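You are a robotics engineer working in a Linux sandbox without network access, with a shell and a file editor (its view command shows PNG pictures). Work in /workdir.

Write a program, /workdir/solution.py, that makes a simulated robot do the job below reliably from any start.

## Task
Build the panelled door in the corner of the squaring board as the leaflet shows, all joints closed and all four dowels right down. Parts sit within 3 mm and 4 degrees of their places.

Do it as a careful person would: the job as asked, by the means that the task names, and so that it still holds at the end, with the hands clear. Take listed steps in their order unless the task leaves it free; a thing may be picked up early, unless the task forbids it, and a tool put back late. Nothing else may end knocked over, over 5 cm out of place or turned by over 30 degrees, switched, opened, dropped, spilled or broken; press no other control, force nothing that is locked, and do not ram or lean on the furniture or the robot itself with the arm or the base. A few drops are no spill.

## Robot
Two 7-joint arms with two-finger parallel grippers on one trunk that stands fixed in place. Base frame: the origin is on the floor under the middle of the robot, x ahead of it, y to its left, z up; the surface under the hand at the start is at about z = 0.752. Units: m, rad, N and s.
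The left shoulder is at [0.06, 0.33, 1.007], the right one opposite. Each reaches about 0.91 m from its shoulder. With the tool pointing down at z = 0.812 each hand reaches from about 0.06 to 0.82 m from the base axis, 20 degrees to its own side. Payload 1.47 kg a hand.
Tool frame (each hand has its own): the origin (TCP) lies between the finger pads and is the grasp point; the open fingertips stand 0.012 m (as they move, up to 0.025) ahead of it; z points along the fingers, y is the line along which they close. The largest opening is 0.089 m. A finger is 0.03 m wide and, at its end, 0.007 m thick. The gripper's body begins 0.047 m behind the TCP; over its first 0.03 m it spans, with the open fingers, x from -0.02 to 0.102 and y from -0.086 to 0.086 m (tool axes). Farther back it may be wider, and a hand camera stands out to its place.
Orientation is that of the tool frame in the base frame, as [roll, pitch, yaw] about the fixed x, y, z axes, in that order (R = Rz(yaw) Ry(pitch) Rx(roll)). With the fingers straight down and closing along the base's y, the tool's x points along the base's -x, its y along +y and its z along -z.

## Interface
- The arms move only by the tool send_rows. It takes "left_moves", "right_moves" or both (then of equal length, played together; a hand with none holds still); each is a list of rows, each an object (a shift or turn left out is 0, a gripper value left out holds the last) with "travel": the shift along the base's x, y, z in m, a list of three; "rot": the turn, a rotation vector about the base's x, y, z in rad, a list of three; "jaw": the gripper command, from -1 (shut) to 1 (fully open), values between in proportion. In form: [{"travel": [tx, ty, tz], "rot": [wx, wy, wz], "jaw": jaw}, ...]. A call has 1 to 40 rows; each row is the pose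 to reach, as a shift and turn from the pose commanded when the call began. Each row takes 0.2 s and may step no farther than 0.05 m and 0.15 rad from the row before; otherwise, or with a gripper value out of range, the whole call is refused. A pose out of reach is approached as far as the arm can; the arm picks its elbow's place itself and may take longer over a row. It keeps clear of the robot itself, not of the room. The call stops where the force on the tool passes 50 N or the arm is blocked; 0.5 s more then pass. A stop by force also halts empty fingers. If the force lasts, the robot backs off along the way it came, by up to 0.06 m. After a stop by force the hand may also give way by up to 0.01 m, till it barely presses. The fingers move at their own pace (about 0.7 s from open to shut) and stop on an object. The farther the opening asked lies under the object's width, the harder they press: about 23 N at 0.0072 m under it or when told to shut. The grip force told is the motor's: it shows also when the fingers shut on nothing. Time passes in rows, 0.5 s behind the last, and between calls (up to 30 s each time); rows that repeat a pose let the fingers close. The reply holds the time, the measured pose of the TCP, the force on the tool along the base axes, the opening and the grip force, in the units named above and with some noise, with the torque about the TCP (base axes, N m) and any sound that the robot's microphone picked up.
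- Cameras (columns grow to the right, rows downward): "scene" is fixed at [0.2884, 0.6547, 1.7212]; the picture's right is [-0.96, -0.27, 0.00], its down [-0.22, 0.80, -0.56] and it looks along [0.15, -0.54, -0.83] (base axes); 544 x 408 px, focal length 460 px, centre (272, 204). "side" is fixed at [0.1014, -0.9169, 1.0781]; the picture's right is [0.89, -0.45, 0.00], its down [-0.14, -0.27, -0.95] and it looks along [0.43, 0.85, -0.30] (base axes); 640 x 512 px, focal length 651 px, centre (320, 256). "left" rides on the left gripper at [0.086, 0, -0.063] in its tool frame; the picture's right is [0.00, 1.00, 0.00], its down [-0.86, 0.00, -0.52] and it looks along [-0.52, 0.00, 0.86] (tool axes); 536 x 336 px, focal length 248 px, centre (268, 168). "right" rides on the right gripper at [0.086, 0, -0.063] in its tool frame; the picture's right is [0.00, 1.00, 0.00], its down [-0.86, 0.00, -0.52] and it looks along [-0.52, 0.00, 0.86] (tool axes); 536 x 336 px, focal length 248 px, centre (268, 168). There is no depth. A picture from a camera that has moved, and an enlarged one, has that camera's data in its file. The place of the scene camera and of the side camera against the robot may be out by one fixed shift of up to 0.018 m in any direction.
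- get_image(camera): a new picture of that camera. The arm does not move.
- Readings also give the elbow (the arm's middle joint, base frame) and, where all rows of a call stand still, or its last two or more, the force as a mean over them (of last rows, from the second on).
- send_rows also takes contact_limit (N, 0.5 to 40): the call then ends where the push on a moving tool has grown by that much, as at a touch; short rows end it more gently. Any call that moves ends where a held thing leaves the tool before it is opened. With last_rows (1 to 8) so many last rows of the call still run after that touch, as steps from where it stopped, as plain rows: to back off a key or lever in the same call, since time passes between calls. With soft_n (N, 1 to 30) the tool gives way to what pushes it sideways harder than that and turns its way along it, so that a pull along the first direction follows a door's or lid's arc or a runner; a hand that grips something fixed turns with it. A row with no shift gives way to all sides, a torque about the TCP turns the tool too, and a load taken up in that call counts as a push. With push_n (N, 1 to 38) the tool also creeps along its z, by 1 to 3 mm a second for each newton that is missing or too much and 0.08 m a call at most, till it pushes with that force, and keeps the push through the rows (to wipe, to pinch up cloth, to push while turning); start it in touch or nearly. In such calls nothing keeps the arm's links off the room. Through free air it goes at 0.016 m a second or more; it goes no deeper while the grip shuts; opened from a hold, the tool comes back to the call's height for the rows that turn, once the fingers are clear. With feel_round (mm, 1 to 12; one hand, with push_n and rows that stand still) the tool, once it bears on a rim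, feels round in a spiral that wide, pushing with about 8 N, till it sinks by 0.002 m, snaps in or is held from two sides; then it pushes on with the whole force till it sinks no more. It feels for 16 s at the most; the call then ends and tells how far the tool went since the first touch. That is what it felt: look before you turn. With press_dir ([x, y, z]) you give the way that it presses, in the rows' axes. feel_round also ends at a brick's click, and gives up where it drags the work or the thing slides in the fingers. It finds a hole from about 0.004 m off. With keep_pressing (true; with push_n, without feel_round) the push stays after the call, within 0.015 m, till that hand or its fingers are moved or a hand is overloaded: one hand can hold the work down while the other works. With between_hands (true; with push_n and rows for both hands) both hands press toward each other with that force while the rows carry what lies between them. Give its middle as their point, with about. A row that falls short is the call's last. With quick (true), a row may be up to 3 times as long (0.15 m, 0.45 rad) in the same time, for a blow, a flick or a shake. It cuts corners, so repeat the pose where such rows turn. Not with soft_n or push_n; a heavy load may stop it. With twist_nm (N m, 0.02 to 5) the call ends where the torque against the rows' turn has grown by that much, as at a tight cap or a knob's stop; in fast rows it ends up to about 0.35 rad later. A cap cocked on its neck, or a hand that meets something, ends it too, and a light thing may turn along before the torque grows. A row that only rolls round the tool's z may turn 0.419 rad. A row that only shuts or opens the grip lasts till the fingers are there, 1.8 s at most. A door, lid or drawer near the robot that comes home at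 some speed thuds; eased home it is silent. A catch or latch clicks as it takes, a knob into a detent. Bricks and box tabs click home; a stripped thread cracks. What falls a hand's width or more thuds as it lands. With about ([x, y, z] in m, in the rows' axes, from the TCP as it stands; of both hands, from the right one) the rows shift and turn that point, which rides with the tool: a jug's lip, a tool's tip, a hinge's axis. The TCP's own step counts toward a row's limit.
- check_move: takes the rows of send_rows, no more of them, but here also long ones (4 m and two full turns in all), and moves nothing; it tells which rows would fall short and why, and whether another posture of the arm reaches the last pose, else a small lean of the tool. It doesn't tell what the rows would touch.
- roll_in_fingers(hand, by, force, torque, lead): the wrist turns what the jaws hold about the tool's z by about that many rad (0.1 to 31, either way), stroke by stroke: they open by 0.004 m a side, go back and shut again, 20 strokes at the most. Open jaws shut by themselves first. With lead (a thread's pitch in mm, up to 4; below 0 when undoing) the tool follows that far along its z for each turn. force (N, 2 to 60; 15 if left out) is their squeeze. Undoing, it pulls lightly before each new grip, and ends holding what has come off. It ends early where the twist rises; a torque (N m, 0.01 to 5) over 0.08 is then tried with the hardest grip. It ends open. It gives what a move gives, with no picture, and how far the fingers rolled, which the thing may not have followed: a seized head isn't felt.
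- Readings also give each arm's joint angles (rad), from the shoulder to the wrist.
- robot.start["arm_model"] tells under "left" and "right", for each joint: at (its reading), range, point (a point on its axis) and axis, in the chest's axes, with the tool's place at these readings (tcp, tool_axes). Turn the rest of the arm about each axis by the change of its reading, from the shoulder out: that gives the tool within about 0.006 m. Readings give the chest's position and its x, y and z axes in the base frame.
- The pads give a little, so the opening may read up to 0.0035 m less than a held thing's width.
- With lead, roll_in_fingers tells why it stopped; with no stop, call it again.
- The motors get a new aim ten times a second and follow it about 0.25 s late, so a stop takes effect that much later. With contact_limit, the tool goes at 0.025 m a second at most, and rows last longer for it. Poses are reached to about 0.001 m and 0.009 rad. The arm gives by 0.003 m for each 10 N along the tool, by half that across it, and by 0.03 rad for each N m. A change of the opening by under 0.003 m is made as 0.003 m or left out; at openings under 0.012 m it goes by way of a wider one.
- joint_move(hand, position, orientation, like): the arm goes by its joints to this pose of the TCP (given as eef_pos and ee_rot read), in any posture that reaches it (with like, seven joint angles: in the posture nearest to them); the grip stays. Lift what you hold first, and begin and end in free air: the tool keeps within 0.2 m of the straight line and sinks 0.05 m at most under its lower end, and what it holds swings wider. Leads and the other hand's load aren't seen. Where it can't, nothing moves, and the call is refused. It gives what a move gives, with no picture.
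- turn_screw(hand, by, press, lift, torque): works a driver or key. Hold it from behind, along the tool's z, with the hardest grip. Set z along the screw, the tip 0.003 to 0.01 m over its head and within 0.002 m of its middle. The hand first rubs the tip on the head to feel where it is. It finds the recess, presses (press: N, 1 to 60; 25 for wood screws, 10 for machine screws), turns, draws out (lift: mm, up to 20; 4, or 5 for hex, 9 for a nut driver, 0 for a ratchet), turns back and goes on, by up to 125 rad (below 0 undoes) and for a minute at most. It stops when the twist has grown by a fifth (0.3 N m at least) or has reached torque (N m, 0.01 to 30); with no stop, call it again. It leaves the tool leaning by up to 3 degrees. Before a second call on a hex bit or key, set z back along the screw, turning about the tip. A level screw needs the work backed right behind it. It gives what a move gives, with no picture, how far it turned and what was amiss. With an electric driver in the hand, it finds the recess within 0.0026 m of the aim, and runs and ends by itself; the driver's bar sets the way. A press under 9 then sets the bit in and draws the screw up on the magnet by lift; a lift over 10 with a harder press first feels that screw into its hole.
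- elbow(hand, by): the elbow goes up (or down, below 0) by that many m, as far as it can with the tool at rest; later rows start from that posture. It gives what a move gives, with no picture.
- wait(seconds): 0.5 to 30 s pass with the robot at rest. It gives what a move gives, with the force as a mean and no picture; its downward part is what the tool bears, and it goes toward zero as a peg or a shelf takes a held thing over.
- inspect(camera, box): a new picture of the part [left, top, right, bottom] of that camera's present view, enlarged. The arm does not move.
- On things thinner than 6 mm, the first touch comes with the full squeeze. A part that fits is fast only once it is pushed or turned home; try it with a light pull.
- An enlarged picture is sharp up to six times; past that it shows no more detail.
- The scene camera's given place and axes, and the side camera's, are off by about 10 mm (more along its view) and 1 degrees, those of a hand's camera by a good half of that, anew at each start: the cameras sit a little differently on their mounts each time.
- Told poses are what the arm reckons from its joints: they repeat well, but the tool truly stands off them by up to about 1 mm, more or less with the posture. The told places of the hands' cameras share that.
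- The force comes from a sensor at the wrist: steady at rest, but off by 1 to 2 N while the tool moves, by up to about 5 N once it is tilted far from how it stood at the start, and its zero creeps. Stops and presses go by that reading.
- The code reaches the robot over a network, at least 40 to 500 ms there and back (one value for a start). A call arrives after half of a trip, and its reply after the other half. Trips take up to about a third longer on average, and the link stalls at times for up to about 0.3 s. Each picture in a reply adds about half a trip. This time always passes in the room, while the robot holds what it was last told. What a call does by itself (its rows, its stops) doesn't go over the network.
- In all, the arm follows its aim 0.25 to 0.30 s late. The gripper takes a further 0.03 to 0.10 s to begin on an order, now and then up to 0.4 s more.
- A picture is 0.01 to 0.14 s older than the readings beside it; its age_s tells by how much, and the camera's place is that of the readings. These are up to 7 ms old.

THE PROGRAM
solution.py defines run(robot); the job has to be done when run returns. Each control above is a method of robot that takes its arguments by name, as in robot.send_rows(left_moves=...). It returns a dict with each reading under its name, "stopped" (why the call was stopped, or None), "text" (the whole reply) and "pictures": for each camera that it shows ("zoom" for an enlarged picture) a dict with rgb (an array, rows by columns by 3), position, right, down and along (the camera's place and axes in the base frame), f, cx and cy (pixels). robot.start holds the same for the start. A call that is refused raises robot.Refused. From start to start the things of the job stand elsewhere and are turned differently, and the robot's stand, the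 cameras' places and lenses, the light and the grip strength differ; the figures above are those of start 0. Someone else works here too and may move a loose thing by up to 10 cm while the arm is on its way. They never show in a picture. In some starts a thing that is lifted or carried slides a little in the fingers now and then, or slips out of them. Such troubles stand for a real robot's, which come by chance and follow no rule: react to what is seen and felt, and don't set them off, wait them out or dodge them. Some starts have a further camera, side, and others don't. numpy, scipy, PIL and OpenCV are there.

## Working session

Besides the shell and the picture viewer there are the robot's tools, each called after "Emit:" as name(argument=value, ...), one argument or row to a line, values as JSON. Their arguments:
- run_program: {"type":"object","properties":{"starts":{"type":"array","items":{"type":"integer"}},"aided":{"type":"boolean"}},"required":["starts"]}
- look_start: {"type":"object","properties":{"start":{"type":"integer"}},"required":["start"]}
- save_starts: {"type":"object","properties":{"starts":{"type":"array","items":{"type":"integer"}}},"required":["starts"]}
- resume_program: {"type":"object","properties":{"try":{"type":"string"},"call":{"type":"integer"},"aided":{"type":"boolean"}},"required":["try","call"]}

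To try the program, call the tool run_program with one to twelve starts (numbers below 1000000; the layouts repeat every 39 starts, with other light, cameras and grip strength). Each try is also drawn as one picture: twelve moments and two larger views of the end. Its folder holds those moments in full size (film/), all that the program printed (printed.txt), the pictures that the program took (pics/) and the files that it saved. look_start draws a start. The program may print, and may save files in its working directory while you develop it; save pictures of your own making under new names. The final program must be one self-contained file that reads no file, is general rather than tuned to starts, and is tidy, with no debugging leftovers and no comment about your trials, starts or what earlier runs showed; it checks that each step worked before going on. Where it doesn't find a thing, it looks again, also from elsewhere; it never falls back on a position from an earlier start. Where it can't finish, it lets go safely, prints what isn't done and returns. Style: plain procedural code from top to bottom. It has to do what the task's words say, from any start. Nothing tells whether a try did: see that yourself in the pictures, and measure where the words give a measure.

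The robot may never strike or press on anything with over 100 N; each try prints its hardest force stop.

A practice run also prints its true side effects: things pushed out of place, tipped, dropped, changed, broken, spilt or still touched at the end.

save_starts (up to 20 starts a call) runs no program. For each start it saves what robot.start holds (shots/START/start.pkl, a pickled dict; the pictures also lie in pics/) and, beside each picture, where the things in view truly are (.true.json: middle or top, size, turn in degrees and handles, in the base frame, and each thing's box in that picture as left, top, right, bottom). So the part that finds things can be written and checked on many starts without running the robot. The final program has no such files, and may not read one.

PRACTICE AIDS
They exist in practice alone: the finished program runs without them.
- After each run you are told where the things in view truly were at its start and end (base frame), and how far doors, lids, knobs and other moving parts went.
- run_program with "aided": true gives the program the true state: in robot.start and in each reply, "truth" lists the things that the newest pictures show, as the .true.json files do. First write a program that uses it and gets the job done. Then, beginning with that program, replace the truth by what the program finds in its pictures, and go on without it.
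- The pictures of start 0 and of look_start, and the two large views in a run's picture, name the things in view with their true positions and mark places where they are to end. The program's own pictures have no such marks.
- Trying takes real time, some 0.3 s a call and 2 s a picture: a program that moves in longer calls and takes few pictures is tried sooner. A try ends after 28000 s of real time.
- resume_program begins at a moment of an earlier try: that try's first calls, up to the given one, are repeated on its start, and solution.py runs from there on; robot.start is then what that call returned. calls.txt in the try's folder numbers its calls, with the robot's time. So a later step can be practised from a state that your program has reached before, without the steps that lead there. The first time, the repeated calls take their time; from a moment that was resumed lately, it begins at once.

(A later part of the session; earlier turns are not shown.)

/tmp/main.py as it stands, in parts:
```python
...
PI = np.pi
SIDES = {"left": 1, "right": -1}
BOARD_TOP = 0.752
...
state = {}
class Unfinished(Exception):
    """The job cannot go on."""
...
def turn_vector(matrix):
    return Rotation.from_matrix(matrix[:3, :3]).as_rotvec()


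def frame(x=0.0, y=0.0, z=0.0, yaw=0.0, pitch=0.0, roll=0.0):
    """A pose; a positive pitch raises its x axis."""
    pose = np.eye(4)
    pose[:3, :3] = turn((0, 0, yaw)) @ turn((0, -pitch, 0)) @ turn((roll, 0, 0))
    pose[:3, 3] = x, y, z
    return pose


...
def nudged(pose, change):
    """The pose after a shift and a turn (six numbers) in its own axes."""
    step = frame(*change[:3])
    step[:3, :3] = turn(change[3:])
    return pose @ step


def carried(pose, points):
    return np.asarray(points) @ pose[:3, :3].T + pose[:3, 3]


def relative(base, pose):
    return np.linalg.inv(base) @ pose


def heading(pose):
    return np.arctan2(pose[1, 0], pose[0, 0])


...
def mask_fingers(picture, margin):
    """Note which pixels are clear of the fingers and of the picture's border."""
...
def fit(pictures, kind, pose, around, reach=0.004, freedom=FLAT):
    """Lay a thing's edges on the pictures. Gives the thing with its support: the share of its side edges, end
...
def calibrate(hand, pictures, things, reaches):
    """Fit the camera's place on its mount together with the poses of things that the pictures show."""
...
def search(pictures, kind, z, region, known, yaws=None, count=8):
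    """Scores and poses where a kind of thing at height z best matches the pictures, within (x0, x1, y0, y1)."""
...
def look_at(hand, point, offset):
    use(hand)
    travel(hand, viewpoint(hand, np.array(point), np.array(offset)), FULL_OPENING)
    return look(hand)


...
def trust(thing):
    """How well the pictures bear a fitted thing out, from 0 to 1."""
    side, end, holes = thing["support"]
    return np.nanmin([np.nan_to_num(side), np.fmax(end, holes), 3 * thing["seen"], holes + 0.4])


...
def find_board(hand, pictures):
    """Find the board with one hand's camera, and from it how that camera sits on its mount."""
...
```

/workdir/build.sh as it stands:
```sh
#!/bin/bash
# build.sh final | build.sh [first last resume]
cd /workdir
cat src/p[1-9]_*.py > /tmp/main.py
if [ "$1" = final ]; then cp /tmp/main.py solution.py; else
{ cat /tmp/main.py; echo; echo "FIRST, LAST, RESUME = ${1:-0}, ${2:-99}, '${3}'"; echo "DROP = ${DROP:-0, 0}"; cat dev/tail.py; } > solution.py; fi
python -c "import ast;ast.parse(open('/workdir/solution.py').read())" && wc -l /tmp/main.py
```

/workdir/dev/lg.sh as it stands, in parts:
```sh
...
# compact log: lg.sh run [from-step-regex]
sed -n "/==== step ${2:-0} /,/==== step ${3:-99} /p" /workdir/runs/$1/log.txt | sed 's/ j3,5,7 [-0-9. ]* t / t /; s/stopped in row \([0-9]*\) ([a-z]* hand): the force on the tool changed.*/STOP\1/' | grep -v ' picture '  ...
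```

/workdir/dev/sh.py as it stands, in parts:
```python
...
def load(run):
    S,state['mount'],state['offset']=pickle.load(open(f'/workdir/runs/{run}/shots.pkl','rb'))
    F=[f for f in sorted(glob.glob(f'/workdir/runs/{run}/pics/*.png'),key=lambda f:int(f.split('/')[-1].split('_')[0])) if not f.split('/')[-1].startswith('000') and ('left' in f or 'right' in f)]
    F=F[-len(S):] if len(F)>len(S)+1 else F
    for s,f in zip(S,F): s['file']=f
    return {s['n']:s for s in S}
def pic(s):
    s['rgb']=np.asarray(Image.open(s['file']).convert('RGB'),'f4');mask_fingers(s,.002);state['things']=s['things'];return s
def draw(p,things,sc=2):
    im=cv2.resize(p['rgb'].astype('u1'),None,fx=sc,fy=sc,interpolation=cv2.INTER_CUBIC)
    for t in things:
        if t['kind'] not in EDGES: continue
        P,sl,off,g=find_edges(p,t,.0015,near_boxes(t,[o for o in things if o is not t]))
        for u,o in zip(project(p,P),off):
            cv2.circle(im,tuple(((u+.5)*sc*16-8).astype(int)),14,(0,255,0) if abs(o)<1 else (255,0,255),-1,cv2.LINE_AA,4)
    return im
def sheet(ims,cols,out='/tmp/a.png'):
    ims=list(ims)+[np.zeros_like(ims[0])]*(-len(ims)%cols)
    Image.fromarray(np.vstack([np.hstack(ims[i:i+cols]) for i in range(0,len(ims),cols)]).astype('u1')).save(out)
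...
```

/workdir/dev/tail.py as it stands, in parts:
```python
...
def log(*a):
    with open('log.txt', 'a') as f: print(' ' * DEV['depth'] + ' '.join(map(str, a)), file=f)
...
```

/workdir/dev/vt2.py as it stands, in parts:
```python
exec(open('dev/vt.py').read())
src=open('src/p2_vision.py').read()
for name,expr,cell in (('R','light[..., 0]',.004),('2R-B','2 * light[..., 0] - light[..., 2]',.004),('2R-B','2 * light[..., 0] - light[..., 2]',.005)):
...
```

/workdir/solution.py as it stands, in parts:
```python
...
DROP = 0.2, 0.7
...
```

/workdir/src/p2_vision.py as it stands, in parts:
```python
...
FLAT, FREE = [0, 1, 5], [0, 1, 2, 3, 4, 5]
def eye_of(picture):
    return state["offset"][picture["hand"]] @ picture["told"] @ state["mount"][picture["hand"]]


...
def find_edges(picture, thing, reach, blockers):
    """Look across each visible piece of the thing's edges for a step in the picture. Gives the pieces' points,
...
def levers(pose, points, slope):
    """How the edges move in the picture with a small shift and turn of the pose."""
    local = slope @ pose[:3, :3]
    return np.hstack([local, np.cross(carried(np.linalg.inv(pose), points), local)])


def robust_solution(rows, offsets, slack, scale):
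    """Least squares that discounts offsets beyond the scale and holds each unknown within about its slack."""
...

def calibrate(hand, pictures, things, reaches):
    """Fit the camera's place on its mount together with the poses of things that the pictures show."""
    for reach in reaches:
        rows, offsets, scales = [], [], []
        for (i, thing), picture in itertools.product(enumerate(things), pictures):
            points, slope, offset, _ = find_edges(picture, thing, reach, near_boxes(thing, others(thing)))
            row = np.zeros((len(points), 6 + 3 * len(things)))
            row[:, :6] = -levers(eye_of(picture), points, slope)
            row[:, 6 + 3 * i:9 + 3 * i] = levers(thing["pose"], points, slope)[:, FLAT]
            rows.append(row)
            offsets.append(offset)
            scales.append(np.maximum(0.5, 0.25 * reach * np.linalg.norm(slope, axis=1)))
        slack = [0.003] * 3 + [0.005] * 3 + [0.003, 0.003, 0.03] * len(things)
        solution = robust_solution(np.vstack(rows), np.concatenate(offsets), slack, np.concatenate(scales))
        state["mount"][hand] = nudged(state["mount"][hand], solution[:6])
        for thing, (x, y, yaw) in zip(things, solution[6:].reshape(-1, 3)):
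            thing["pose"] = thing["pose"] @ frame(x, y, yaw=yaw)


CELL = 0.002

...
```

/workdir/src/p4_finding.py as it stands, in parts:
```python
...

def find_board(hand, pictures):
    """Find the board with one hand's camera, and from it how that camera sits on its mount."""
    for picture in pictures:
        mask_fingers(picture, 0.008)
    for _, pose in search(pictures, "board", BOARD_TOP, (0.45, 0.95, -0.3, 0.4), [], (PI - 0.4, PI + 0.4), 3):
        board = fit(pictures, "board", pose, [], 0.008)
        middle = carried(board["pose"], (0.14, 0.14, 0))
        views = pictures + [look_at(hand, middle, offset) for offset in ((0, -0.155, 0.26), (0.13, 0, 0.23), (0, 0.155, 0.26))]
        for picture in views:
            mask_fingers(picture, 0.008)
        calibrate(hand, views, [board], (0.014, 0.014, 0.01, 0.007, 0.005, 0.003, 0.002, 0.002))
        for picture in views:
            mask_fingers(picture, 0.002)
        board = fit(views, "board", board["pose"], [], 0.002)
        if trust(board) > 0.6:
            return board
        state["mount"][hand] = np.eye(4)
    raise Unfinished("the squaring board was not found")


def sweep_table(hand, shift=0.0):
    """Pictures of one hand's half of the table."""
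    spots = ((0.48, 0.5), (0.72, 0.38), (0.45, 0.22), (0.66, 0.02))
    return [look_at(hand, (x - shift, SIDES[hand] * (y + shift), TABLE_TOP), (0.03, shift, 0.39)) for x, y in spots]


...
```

View /tmp/a.png

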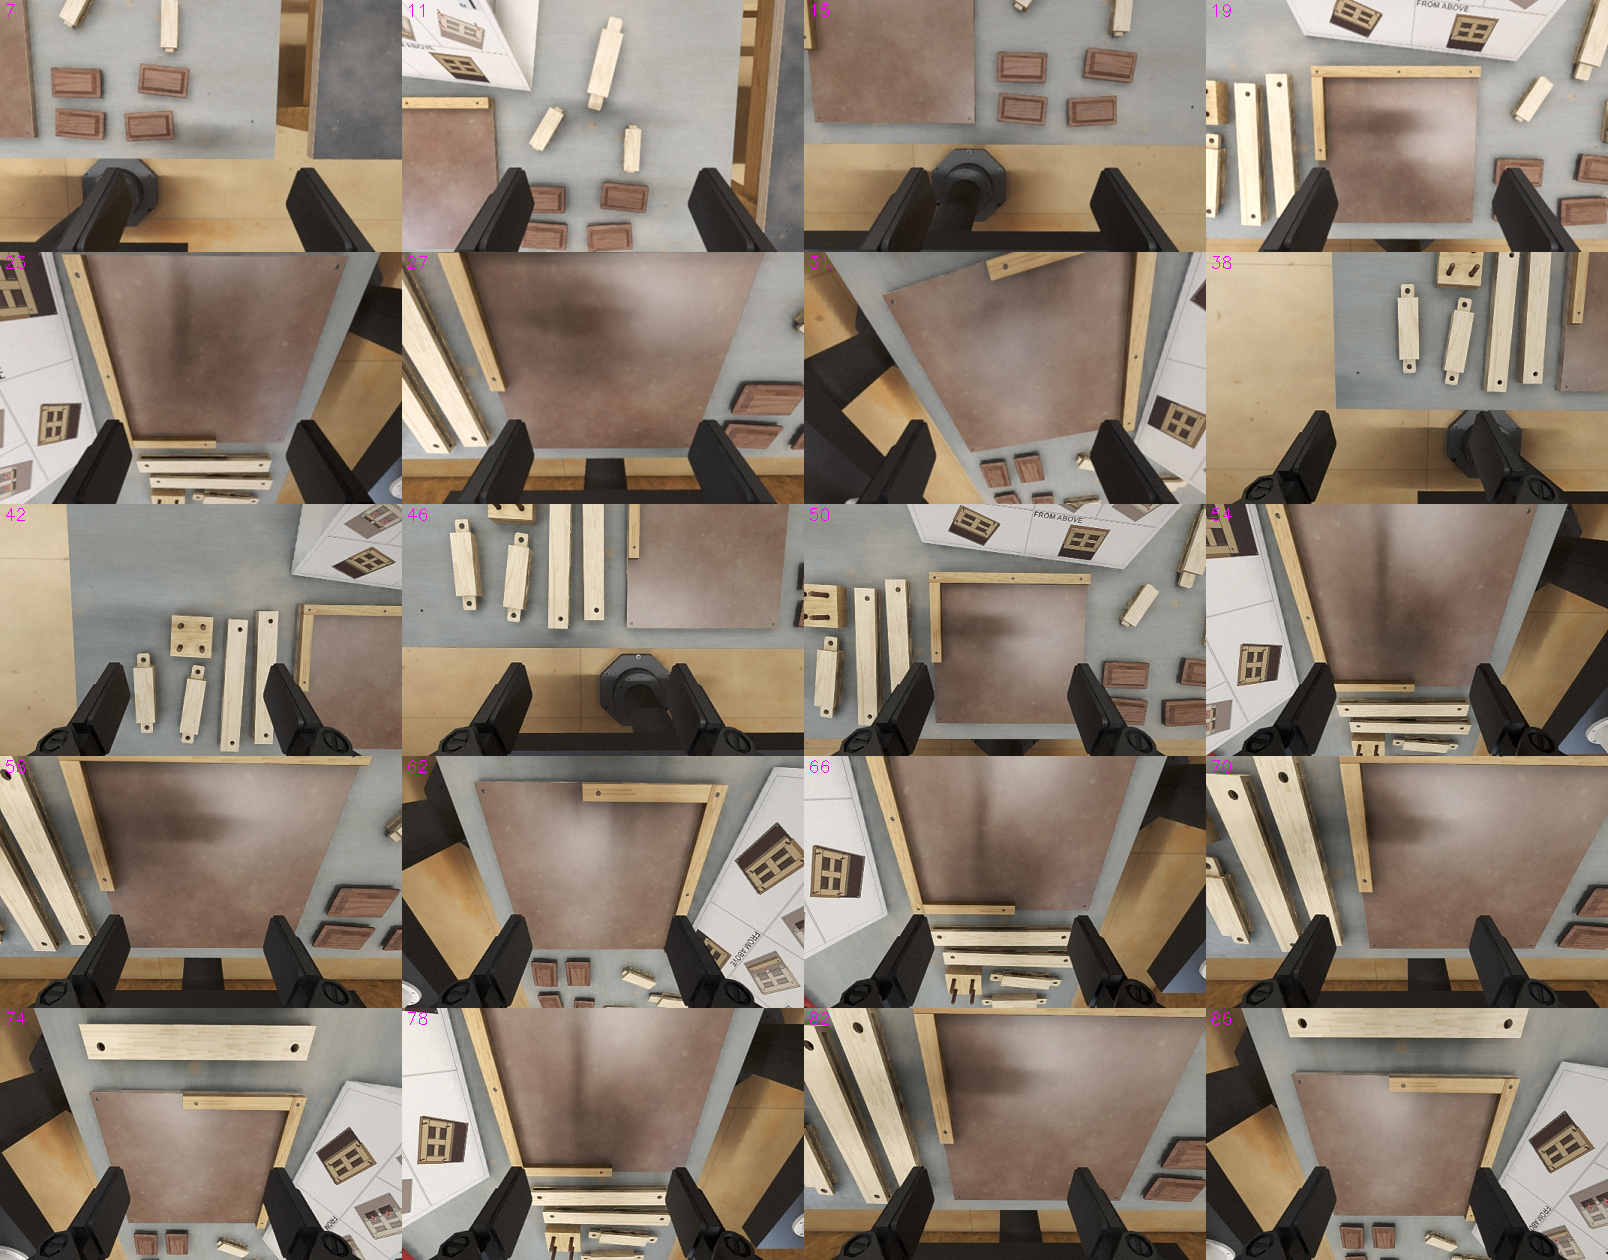

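```bash
cd /workdir && cat > dev/fb.py <<'E'
exec(open('/workdir/dev/sh.py').read().split("if __name__")[0])
run=sys.argv[1]
S=list(load(run).values())
print('final mounts',{h:(np.round(m[:3,3]*1e3,1),np.round(np.degrees(turn_vector(m)),2)) for h,m in state['mount'].items()},np.round(state['offset']['left'][:2,3]*1e3,1))
state['offset']={h:np.eye(4) for h in SIDES}
for hand in ('right','left'):
    state['mount'][hand]=np.eye(4)
    Q=[s for s in S if s['hand']==hand]
    P=[pic(s) for s in Q[:4]];state['things']=[]
    for p in P: mask_fingers(p,.008)
    for i,(sc,pose) in enumerate(search(P,'board',BOARD_TOP,(0.45,0.95,-0.3,0.4),[],(PI-.4,PI+.4),3)):
        board=fit(P,'board',pose,[],.008)
        print(hand,'%.2f'%sc,np.round(pose[:2,3],3),np.round(board['pose'][:2,3],4),np.round(np.degrees(heading(board['pose'])),1),np.round(board['support'],2))
        if len(Q)<7+3*i: continue
        V=P+[pic(s) for s in Q[4+3*i:7+3*i]];state['things']=[]
        for p in V: mask_fingers(p,.008)
        if i==0 and hand==sys.argv[2]: ims=[draw(p,[board],1) for p in V[3:]]
        calibrate(hand,V,[board],(0.014, 0.014, 0.01, 0.007, 0.005, 0.003, 0.002, 0.002))
        for p in V: mask_fingers(p,.002)
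        b=fit(V,'board',board['pose'],[],.002);m=state['mount'][hand]
        print('    ->',np.round(b['pose'][:2,3],4),np.round(b['support'],2),round(b['seen'],2),np.round(m[:3,3]*1e3,1),np.round(np.degrees(turn_vector(m)),2))
        if i==0 and hand==sys.argv[2]: sheet(ims+[draw(p,[b],1) for p in V[3:]],4)
        state['mount'][hand]=np.eye(4)
        if trust(b)>.6: break
E
python dev/fb.py 019_start12 left; python dev/fb.py 019_start16 left; for s in 10 11 13 14 15 17 18 19 42 45; do python dev/fb.py 019_start$s no | grep -v final| grep -- '->'; done
```

```text
final mounts {'left': (array([-1.4,  1. , -0.1]), array([0.02, 0.1 , 0.21])), 'right': (array([ 0.3,  4.5, -8.4]), array([-0.03, -0.42, -0.24]))} [1.3 0.2]
right 0.60 [0.654 0.038] [0.6547 0.034 ] 178.4 [0.22 0.28  nan]
    -> [0.6472 0.0462] [0.74 1.    nan] 3.83 [ 0.3  4.5 -8.4] [-0.03 -0.42 -0.24]
left 0.64 [0.648 0.046] [0.6471 0.0457] -179.8 [0.98 0.98  nan]
    -> [0.6459 0.0459] [0.9  0.97  nan] 3.65 [-1.4  1.  -0.1] [0.02 0.1  0.21]
final mounts {'left': (array([0., 0., 0.]), array([0., 0., 0.])), 'right': (array([-3.9,  1. ,  6.7]), array([-0.38, -0.19,  0.01]))} [0. 0.]
right 0.72 [0.754 0.14 ] [0.7516 0.1432] 179.5 [0.55 0.66  nan]
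    -> [0.7465 0.1446] [0.91 0.99  nan] 3.46 [-3.9  1.   6.7] [-0.38 -0.19  0.01]
left 0.50 [0.748 0.158] [0.7479 0.1617] 179.6 [0.37 0.78  nan]
    -> [0.7393 0.1559] [0.44 0.55  nan] 1.9 [-6.1  8.9 11.7] [0.46 1.75 0.3 ]
left 0.28 [0.748 0.236] [0.7511 0.2359] 178.5 [0.31 0.35  nan]
    -> [0.7475 0.2355] [0.29 0.67  nan] 2.07 [  2.4   3.9 -10.5] [ 0.16  0.48 -0.47]
left 0.27 [0.752 0.214] [0.7474 0.2141] 179.8 [0.17 0.63  nan]
    -> [0.7467 0.213 ] [0.22 0.67  nan] 1.7 [ 7.7  7.3 -8. ] [ 0.6  -0.36 -0.65]
    -> [ 0.6474 -0.0052] [0.94 1.    nan] 4.87 [-3.9 -5.1  5. ] [-0.23 -0.3   0.17]
    -> [ 0.6459 -0.0058] [0.86 0.87  nan] 3.35 [-3.5  3.1 -6. ] [0.53 0.47 0.02]
    -> [0.7465 0.0963] [0.91 0.98  nan] 3.83 [ -7.6  -6.3 -12.1] [-0.65 -0.59 -0.14]
    -> [0.7472 0.0957] [0.96 0.98  nan] 4.31 [ 1.8 -7.1  5.9] [0.26 0.19 0.51]
    -> [0.7473 0.1456] [0.79 0.97  nan] 3.59 [-5.1 -5.4  7.6] [-0.02 -0.46 -0.29]
    -> [0.7473 0.1456] [0.9 0.9 nan] 4.15 [ 3.1 -2.3  5. ] [0.08 0.28 0.08]
    -> [0.7474 0.0952] [0.94 0.97  nan] 3.87 [-3.1 -1.1 -1.1] [-0.26 -0.19  0.59]
    -> [0.7457 0.0939] [1.   0.99  nan] 4.4 [-3.2 -3.6  1.8] [-0.85  0.42 -0.19]
    -> [ 0.6965 -0.0547] [0.96 0.97  nan] 4.5 [-1.9 -0.5 13.7] [-0.32 -0.31  0.19]
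    -> [ 0.6964 -0.0549] [0.98 1.    nan] 3.6 [ 1.3  4.1 -6.9] [-0.21 -0.22  0.43]
    -> [ 0.6968 -0.005 ] [0.95 0.97  nan] 4.71 [-3.6  1.7 -5.4] [0.28 0.72 0.2 ]
    -> [ 0.6968 -0.0037] [0.91 0.98  nan] 3.92 [-1.7 -3.7 -5.9] [0.09 0.18 0.18]
    -> [0.6963 0.1968] [0.89 0.99  nan] 3.32 [ 5.1 -1.5 -2. ] [-0.69  0.47  0.02]
    -> [0.6955 0.195 ] [0.92 0.97  nan] 4.27 [-1.  -0.5 -4.9] [ 0.03  0.19 -0.32]
    -> [0.5957 0.1457] [0.97 1.    nan] 3.84 [-0.4  2.1 -2.6] [-0.4   0.24 -0.35]
    -> [0.5968 0.1464] [0.94 0.99  nan] 4.22 [ 2.4  1.7 -2.4] [-0.16  0.04  0.52]
    -> [0.7477 0.0439] [0.95 0.99  nan] 4.45 [  0.2 -10.6   9.7] [-0.44 -0.03 -0.43]
    -> [0.7462 0.0448] [1.   0.99  nan] 4.17 [-2.1  0.  -1.7] [-0.18  0.14 -0.04]
    -> [ 0.6451 -0.0034] [0.94 0.97  nan] 4.81 [-2.2 -1.  -9.8] [0.28 0.15 0.11]
    -> [ 0.6474 -0.0051] [0.93 0.98  nan] 3.74 [-3.1 -2.   5. ] [ 0.11 -0.48 -0.74]
```

View /tmp/a.png

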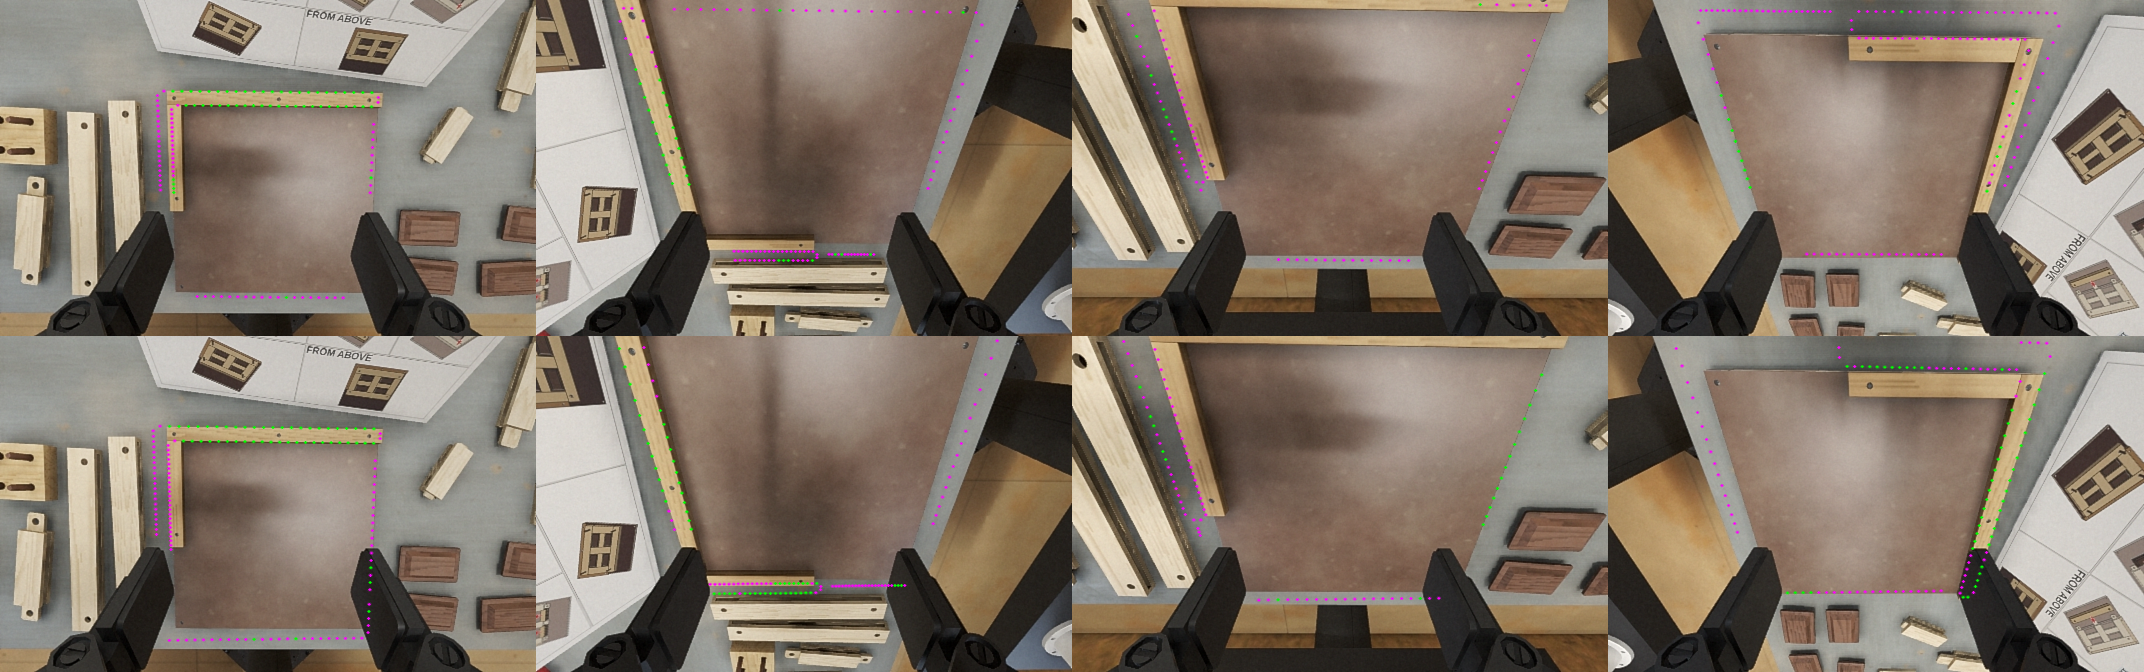

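```bash
cd /workdir && nproc && cat > dev/cb.py <<'E'
# robustness of the camera calibration against random mount errors
import os;os.environ['OMP_NUM_THREADS']=os.environ['OPENBLAS_NUM_THREADS']='1'
exec(open('/workdir/dev/sh.py').read().split("if __name__")[0])
cv2.setNumThreads(1)
from multiprocessing import Pool
def trial(a):
    run,hand,seed=a
    S=list(load(run).values());true=state['mount'][hand].copy()
    if run=='019_start16' and hand=='left': true=None
    state['offset']={h:np.eye(4) for h in SIDES};state['mount']={h:np.eye(4) for h in SIDES}
    Q=[pic(s) for s in [s for s in S if s['hand']==hand][:7]];state['things']=[]
    rng=np.random.default_rng(seed);err=nudged(np.eye(4),[*rng.normal(0,1,3)*SIG*[1,1,1.6],*rng.normal(0,SIG*1.3,3)])
    if true is not None:
        for q in Q: q['told']=q['told']@true@np.linalg.inv(err)
    it=iter(Q[4:]*9);n=[0]
    def la(*a): n[0]+=1;return next(it)
    globals()['look_at']=la
    t=time.time()
    try: b=find_board(hand,Q[:4])
    except Unfinished: return run,hand,'FAIL',np.round(err[:3,3]*1e3),np.round(np.degrees(turn_vector(err)),1),time.time()-t
    d=relative(err,state['mount'][hand]) if true is not None else state['mount'][hand]
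    return run,hand,'ok' if np.abs(d[:3,3]).max()<.0015 else 'OFF',np.round(d[:3,3]*1e3,1),np.round(np.degrees(turn_vector(d)),2),np.round(trust(b),2),n[0],time.time()-t
SIG=float(sys.argv[1])
runs=[r.split('/')[-1] for r in sorted(glob.glob('/workdir/runs/01[459]_start*'))]
jobs=[(r,h,1000*k+i*2+(h=='left')) for k in range(int(sys.argv[2])) for i,r in enumerate(runs) for h in SIDES]
with Pool(os.cpu_count()) as p: R=p.map(trial,jobs,1)
for r in R:
    if r[2]!='ok': print(*r)
print(sum(r[2]=='ok' for r in R),'of',len(R),'mean time %.1f max %.1f'%(np.mean([r[-1] for r in R]),max(r[-1] for r in R)),'min trust',sorted(r[5] for r in R if r[2]=='ok')[:6])
E
time python dev/cb.py 0.006 1
```

```text
2
015_start3 right FAIL [  6.  11. -25.] [-0.1  0.5  0.6] 7.0522918701171875
015_start4 right OFF [18.6  9.6  6.2] [-0.38 -0.85 -0.18] 0.65 3 4.333374738693237
015_start6 left OFF [-16.5   9.6   5.9] [-0.14  0.74  0.14] 0.67 3 3.546565294265747
019_start13 right FAIL [-12. -18.  11.] [ 0.7  0.6 -0.2] 5.762160778045654
019_start16 left FAIL [ 2. -3.  6.] [ 0.  -0.7  0.4] 5.590541124343872
019_start42 right OFF [19.  11.8  6.8] [ 0.03 -0.97 -0.21] 0.64 3 4.322614669799805
38 of 44 mean time 4.4 max 7.1 min trust [np.float64(0.75), np.float64(0.81), np.float64(0.86), np.float64(0.86), np.float64(0.89), np.float64(0.9)]
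real	1m42.664s
user	3m8.727s
sys	0m7.797s
```

```bash
cd /workdir && python - <<'E'
s=open('src/p2_vision.py').read()
a=s.index('def calibrate(');b=s.index('CELL = 0.002')
s=s[:a]+'''def calibrate(hand, pictures, pose):
    """Fit the camera's place on its mount together with the board, from a guess at the board's pose."""
    board, state["mount"][hand] = {"kind": "board", "pose": pose}, np.eye(4)
    for reach in (0.016, 0.014, 0.012, 0.01, 0.007, 0.005, 0.003, 0.002, 0.002):
        evidence = []
        for picture in pictures:
            mask_fingers(picture, min(reach, 0.008))
            points, slope, offsets, _ = find_edges(picture, board, reach, [])
            rows = np.hstack([-levers(eye_of(picture), points, slope), levers(board["pose"], points, slope)[:, FLAT]])
            evidence.append((rows, offsets, np.maximum(0.5, 0.25 * reach * np.linalg.norm(slope, axis=1))))
        rows, offsets, scale = map(np.concatenate, zip(*evidence))
        solution = robust_solution(rows, offsets, [0.003] * 3 + [0.005] * 3 + [0.003, 0.003, 0.03], scale)
        state["mount"][hand] = nudged(state["mount"][hand], solution[:6])
        board["pose"] = board["pose"] @ frame(*solution[6:8], yaw=solution[8])
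    return fit(pictures, "board", board["pose"], [], 0.002), state["mount"][hand]


'''+s[b:]
open('src/p2_vision.py','w').write(s)
s=open('src/p4_finding.py').read()
a=s.index('def find_board(');b=s.index('def sweep_table')
s=s[:a]+'''def find_board(hand, pictures):
    """Find the board with one hand's camera, and from it how that camera sits on its mount."""
    for picture in pictures:
        mask_fingers(picture, 0.008)
    for _, pose in search(pictures, "board", BOARD_TOP, (0.45, 0.95, -0.3, 0.4), [], (PI - 0.4, PI + 0.4), 3):
        middle = carried(pose, (0.14, 0.14, 0))
        views = [look_at(hand, middle, offset) for offset in ((0, -0.155, 0.26), (0.13, 0, 0.23), (0, 0.155, 0.26))]
        fits = []
        for x, y in itertools.product((0, 0.013, -0.013), (0, 0.013, -0.013, 0.026, -0.026)):
            fits.append(calibrate(hand, pictures + views, pose @ frame(x, y)))
            if trust(fits[-1][0]) > 0.85:
                break
        board, state["mount"][hand] = max(fits, key=lambda pair: np.sum(pair[0]["support"][:2]))
        if trust(board) > 0.65:
            return board
        state["mount"][hand] = np.eye(4)
    raise Unfinished("the squaring board was not found")


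'''+s[b:]
open('src/p4_finding.py','w').write(s)
E
./build.sh; time python dev/cb.py 0.007 2
```

```text
1434 /tmp/main.py
015_start3 right FAIL [  7.  12. -29.] [-0.1  0.5  0.7] 35.17917585372925
015_start6 left OFF [-15.7   9.8   5.6] [-0.1   0.61  0.16] 0.68 3 15.41657567024231
019_start13 right FAIL [-13. -21.  13.] [ 0.8  0.7 -0.2] 40.21631169319153
019_start16 left OFF [ 0.2  1.7 -9.6] [-0.09  0.75 -0.35] 0.91 3 5.5875585079193115
019_start16 left OFF [ 0.2  1.7 -9.6] [-0.09  0.75 -0.35] 0.91 3 4.804361343383789
019_start45 right FAIL [ 14. -18. -12.] [ 0.6 -0.3  0.5] 24.96587061882019
82 of 88 mean time 6.1 max 40.2 min trust [np.float64(0.71), np.float64(0.72), np.float64(0.78), np.float64(0.8), np.float64(0.8), np.float64(0.86)]
real	4m44.085s
user	8m39.168s
sys	0m14.750s
```

```bash
cd /workdir && python - <<'E'
s=open('src/p2_vision.py').read()
s=s.replace('''def calibrate(hand, pictures, pose):
    """Fit the camera's place on its mount together with the board, from a guess at the board's pose."""
    board, state["mount"][hand] = {"kind": "board", "pose": pose}, np.eye(4)
''','''def calibrate(hand, pictures, mount, pose):
    """Fit the camera's place on its mount together with the board's pose, from a guess at each. Gives both."""
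    board, state["mount"][hand] = {"kind": "board", "pose": pose}, mount
''')
open('src/p2_vision.py','w').write(s)
s=open('src/p4_finding.py').read()
s=s.replace('''        for x, y in itertools.product((0, 0.013, -0.013), (0, 0.013, -0.013, 0.026, -0.026)):
            fits.append(calibrate(hand, pictures + views, pose @ frame(x, y)))
''','''        for shift in sorted(itertools.product((0, 0.012, -0.012), repeat=3), key=np.linalg.norm):
            x, y, _ = pictures[-1]["told"][:3, :3] @ shift
            fits.append(calibrate(hand, pictures + views, frame(*shift), frame(x, y) @ pose))
''')
open('src/p4_finding.py','w').write(s)
E
./build.sh; time python dev/cb.py 0.007 2
```

```text
1435 /tmp/main.py
019_start16 left OFF [ 0.2  1.7 -9.6] [-0.09  0.75 -0.35] 0.91 3 3.298189401626587
019_start16 left OFF [ 0.2  1.7 -9.6] [-0.09  0.75 -0.35] 0.91 3 3.378607988357544
86 of 88 mean time 6.1 max 49.4 min trust [np.float64(0.71), np.float64(0.71), np.float64(0.78), np.float64(0.78), np.float64(0.8), np.float64(0.8)]
real	4m37.728s
user	8m40.605s
sys	0m15.184s
```

```bash
cd /workdir && cat dev/lg.sh; sed -n '80,142p' runs/019_start12/log.txt | sed 's/ j3,5,7 [-0-9. ]* t / t /' | cut -c1-190; python dev/sh.py 019_start12 1 $(grep picture runs/019_start12/log.txt | sed 's/#//; s/ pic.*//' | tail -8 | head -6| tr '\n' ' ')
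```

```text
#!/bin/bash
# compact log: lg.sh run [from-step-regex]
sed -n "/==== step ${2:-0} /,/==== step ${3:-99} /p" /workdir/runs/$1/log.txt | sed 's/ j3,5,7 [-0-9. ]* t / t /; s/stopped in row \([0-9]*\) ([a-z]* hand): the force on the tool changed.*/STOP\1/' | grep -v ' picture ' | cut -c1-180
stile [0.52   0.1065] -2 [0.99 1.   0.82] 0.81
stile [0.4796 0.1921] -2 [1.   0.91 0.79] 0.73
end rail [0.4367 0.3446] 178 [0.94 0.94 0.87] 0.72
end rail [0.7494 0.26  ] 89 [1.   0.85 0.92] 0.71
lock rail [ 0.5794 -0.4219] 107 [0.94 0.77  nan] 0.58
holder [0.5951 0.3236] 95 [0.98 0.96  nan] 0.76
muntin [ 0.518  -0.5981] 42 [0.89 0.89  nan] 0.66
muntin [ 0.7495 -0.3863] 7 [0.92 0.88  nan] 0.66
panel [ 0.3807 -0.5658] 72 [0.93 0.92  nan] 0.53
panel [ 0.4678 -0.3302] 96 [0.91 0.85  nan] 0.52
panel [ 0.3733 -0.3288] 99 [0.88 0.9   nan] 0.51
panel [ 0.3788 -0.4475] 4 [0.9  0.83  nan] 0.48
dowel [0.619  0.3038] 95 0 0.0
dowel [0.5752 0.2997] 95 0 0.0
dowel [0.615  0.3476] 95 0 0.0
dowel [0.5712 0.3435] 95 0 0.0
offset [1.3 0.2]
==== step 1 the first stile after call 98 real 314 cpu 77
>take right stile cost 0.5 shift 0 z 27.1 ypr [0. 0. 0.] open 54 from (479.6 192.1 740.0 -1.9) to B(220.0 156.0 0.0 90.0)
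 #99 r J (479.8 192.2 867.5 -1.8) F [0.2, -0.3, 0.3] w 0.0887 0.1 t 178.8 
 #100 r 2 L (479.7 192.2 867.6 -1.7) F [0.1, -0.4, 0.4] w 0.0887 0.1 t 179.8 
 #102 picture right
 confirm True stile (479.4 192.3 740.0 -1.9) moved 0.3 [1.   1.   0.75] 0.68 truth-est(-0.4 -0.3 0.0 -0 tilt 0)
 #103 r 2 L (479.2 192.2 801.4 -2.2) F [0.2, -0.1, 0.4] w 0.054 0.0 t 182.2 
 #104 r 1 L5 (479.2 192.5 766.7 -2.2) F [0.0, -0.3, 0.5] w 0.054 0.1 t 184.2 
 #105 r 1 L (479.3 192.6 766.9 -2.2) F [0.0, -0.5, 0.6] w 0.04 22.4 t 185.2 
<take True
>carry 
 #106 r 1 L (479.4 192.0 791.6 -2.2) F [0.2, -0.1, -1.0] w 0.04 22.2 t 186.2 
 #107 r 15 L B(219.7 155.6 46.6 89.9) F [-0.2, 0.0, -0.8] w 0.0395 21.4 t 190.2 
 #108 r 1 L3 B(220.2 156.1 31.9 89.9) F [0.1, -0.5, -0.6] w 0.04 20.8 t 191.7 stopped in row 1 (right hand): the force on the tool changed by as much as was asked; the commanded pose now l
 #109 r 1 L B(220.2 156.0 32.0 90.0) F [0.0, -0.4, 0.3] w 0.0505 0.0 t 192.8 
 #110 r 2 L B(220.2 156.0 82.8 90.0) F [0.1, -0.3, 0.1] w 0.0505 0.1 t 193.8 
 #111 r 2 L B(220.1 156.4 132.4 90.0) F [0.1, -0.4, 0.3] w 0.0885 0.0 t 194.8 
 #113 picture right
 confirm True stile B(219.5 154.3 0.0 89.9) moved 2.0 [1.   1.   0.62] 0.67 truth-est(1.8 -0.8 0.0 0 tilt 0)
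>push ('B(40.0 154.3 0.0 180.0)', array([0.2077, 0.07  , 0.003 ]))
 #114 r J B(262.5 153.9 61.4 -179.9) F [0.0, -0.2, 0.2] w 0.0885 0.0 t 198.7 
 #115 r 2 L B(262.5 153.9 61.4 -179.9) F [0.1, -0.3, 0.3] w 0.0705 0.0 t 199.9 
 #116 r 2 L4 B(262.6 155.0 21.7 -179.9) F [-0.1, -0.2, 0.2] w 0.0705 0.1 t 202.1 
 #117 r 40 L8 B(174.7 154.1 22.0 -179.9) F [-0.1, -0.4, 0.3] w 0.0705 0.0 t 207.6 stopped in row 24 (right hand): the force on the tool changed by as much as was asked; the commanded pose no
 #118 r 31 L8 B(157.3 154.8 21.4 -179.9) F [-0.1, -0.3, 0.4] w 0.0705 0.1 t 209.5 stopped in row 6 (right hand): the force on the tool changed by as much as was asked; the commanded pose now
 #119 r 27 L8 B(55.7 153.6 21.3 180.0) F [-0.7, -0.2, 0.5] w 0.0705 0.1 t 215.8 stopped in row 27 (right hand): the force on the tool changed by as much as was asked; the commanded pose now 
 #120 r 3 L B(61.1 154.2 71.9 180.0) F [-0.2, -0.3, 0.1] w 0.0705 0.0 t 217.0 
<push short 1.2
>push ('B(22.0 290.0 0.0 -90.0)', array([0.0173, 0.01  ]))
 #121 r J B(22.1 322.7 75.0 -90.0) F [0.1, -0.2, 0.3] w 0.0705 0.1 t 219.8 
 #122 r 2 L B(22.4 322.2 74.8 -90.0) F [0.1, -0.2, 0.4] w 0.0092 0.0 t 221.2 
 #123 r 2 L4 B(22.2 322.4 35.3 -90.0) F [0.0, -0.3, 0.4] w 0.0092 0.0 t 223.4 
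 #124 r 6 L8 B(22.0 302.4 35.0 -90.0) F [0.0, -0.2, 0.4] w 0.0092 0.1 t 225.2 
 #125 r 3 L B(22.5 307.5 84.4 -90.0) F [-0.2, -0.4, 0.1] w 0.0092 0.0 t 226.4 
<push short -2.3
>push ('B(40.0 145.0 0.0 180.0)', array([0.0092, 0.07  , 0.003 ]))
 #126 r J B(63.9 145.1 61.3 -179.9) F [-0.1, -0.2, 0.4] w 0.0092 0.0 t 229.3 
 #127 r 2 L B(63.8 145.2 61.6 -179.8) F [0.0, -0.3, 0.3] w 0.0705 0.1 t 231.0 
 #128 r 2 L4 B(64.0 145.0 38.0 -179.9) F [-0.4, -0.2, 1.4] w 0.0705 1.0 t 233.0 stopped in row 2 (right hand): the force on the tool changed by as much as was asked; the commanded pose now l
 #129 r 1 L B(63.9 145.4 62.4 -179.9) F [0.0, -0.4, 0.3] w 0.0705 0.3 t 233.9 
<push short 9.2
#130 r 4 L B(52.7 145.1 135.0 180.0) F [0.0, -0.4, 0.4] w 0.0887 0.0 t 235.4 
#132 picture right
confirm False stile B(28.1 140.2 0.0 90.0) moved 5.0 [0.17 0.5  0.12] 0.22 truth-est(9.0 -63.2 0.0 1 tilt 0)
>find_again ('right', 'stile', 'B(29.2 145.0 0.0 90.0)')
 #133 r 3 L B(39.3 144.4 185.8 180.0) F [0.1, -0.4, 0.4] w 0.0887 0.0 t 237.9 
```

View /tmp/a.png

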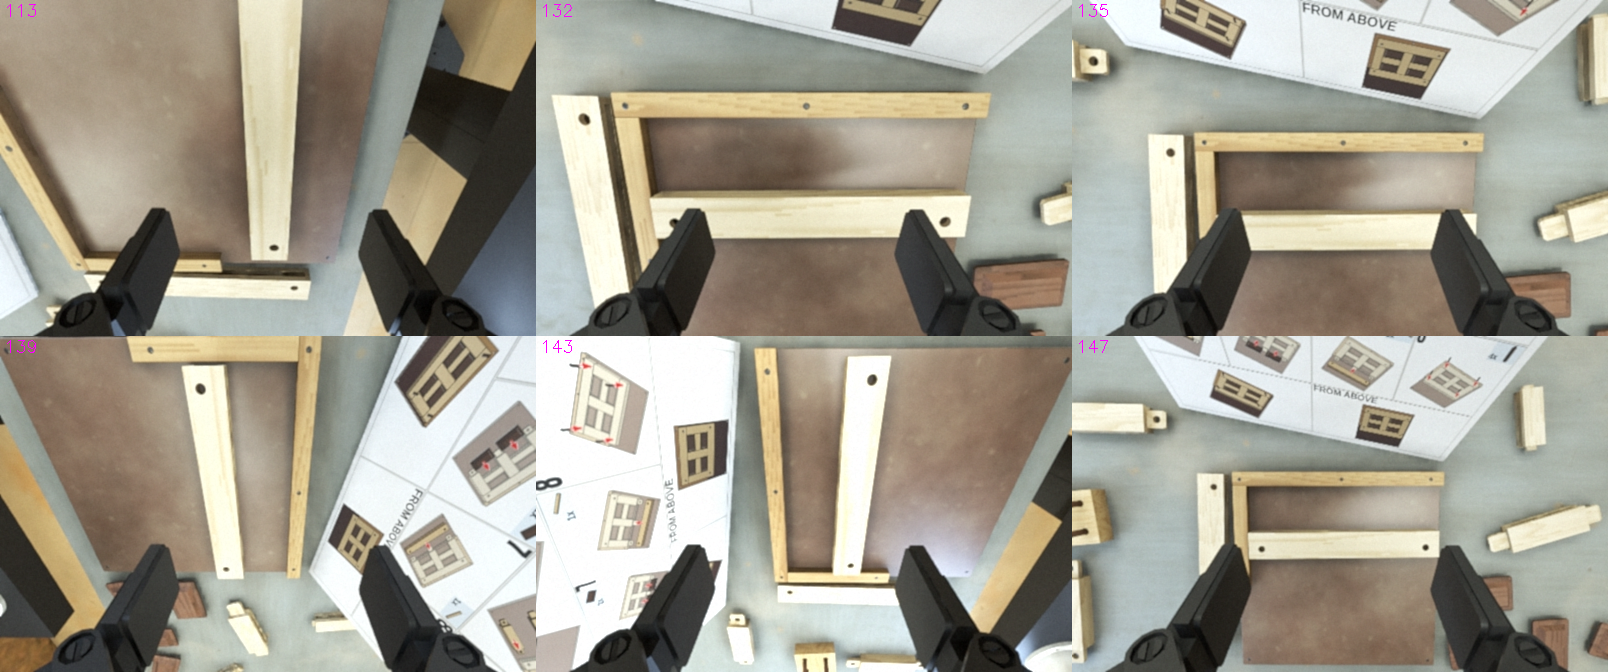

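```bash
cd /workdir && for d in runs/01[459]_start*; do python - $d <<'E'
import sys,re
L=open(sys.argv[1]+'/log.txt').read().split('\n');t=0;step='';out=[];inj=False
for i,l in enumerate(L):
    m=re.search(r' t ([0-9.]+)',l)
    if m and '#' in l: t=float(m.group(1))
    if '==== step' in l: step=l.split()[2];inj=False
    if '!! DROP' in l: inj=True
    if re.match(r' *>(take|carry|push|drop_in)',l): last=l.split()[0]
    if 'left the tool' in l or 'held thing' in l: 
        if last in('>carry','>drop_in'): out.append('SLIP step %s t %d'%(step,t))
    if '>find_again' in l and not inj: out.append('step %s t %d in %s %s'%(step,t,last if 'last' in dir() else '',l.split("'")[3]))
print(sys.argv[1][5:],out)
E
done
```

```text
014_start0 ['step 11 t 732 in >take stile', 'SLIP step 12 t 856', 'SLIP step 12 t 884']
014_start1 ['SLIP step 12 t 1032', 'step 12 t 1036 in >take_dowel holder', 'SLIP step 12 t 1065']
015_start2 ['SLIP step 12 t 835']
015_start3 ['step 5 t 332 in >take panel', 'SLIP step 12 t 767', 'SLIP step 12 t 821', 'SLIP step 12 t 853', 'SLIP step 12 t 876']
015_start4 ['SLIP step 12 t 783', 'SLIP step 12 t 808', 'SLIP step 12 t 857']
015_start5 ['step 3 t 270 in >take end rail', 'step 12 t 886 in >take_dowel holder', 'SLIP step 12 t 938']
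015_start6 ['step 8 t 594 in >take muntin', 'SLIP step 12 t 914', 'SLIP step 12 t 948', 'SLIP step 12 t 981', 'SLIP step 12 t 1010']
015_start7 ['SLIP step 6 t 468', 'step 6 t 471 in >carry panel', 'SLIP step 12 t 978', 'step 12 t 982 in >take_dowel holder', 'SLIP step 12 t 1045']
015_start8 ['SLIP step 12 t 868']
015_start9 ['SLIP step 3 t 280', 'SLIP step 10 t 694', 'step 10 t 697 in >carry panel', 'step 12 t 898 in >take_dowel holder', 'SLIP step 12 t 926', 'SLIP step 12 t 982']
019_start10 ['SLIP step 1 t 123', 'step 1 t 127 in >carry stile', 'SLIP step 2 t 368', 'SLIP step 5 t 546', 'step 5 t 549 in >carry panel', 'SLIP step 12 t 1108']
019_start11 ['SLIP step 1 t 116', 'step 1 t 120 in >carry stile']
019_start12 ['step 1 t 235 in >push stile']
019_start13 []
019_start14 []
019_start15 []
019_start16 []
019_start17 ['SLIP step 12 t 1003', 'SLIP step 12 t 1170']
019_start18 ['step 1 t 186 in >push stile', 'step 1 t 261 in >take stile']
019_start19 ['step 1 t 122 in >carry stile']
019_start42 ['SLIP step 12 t 1365', 'SLIP step 12 t 1435']
019_start45 []
```

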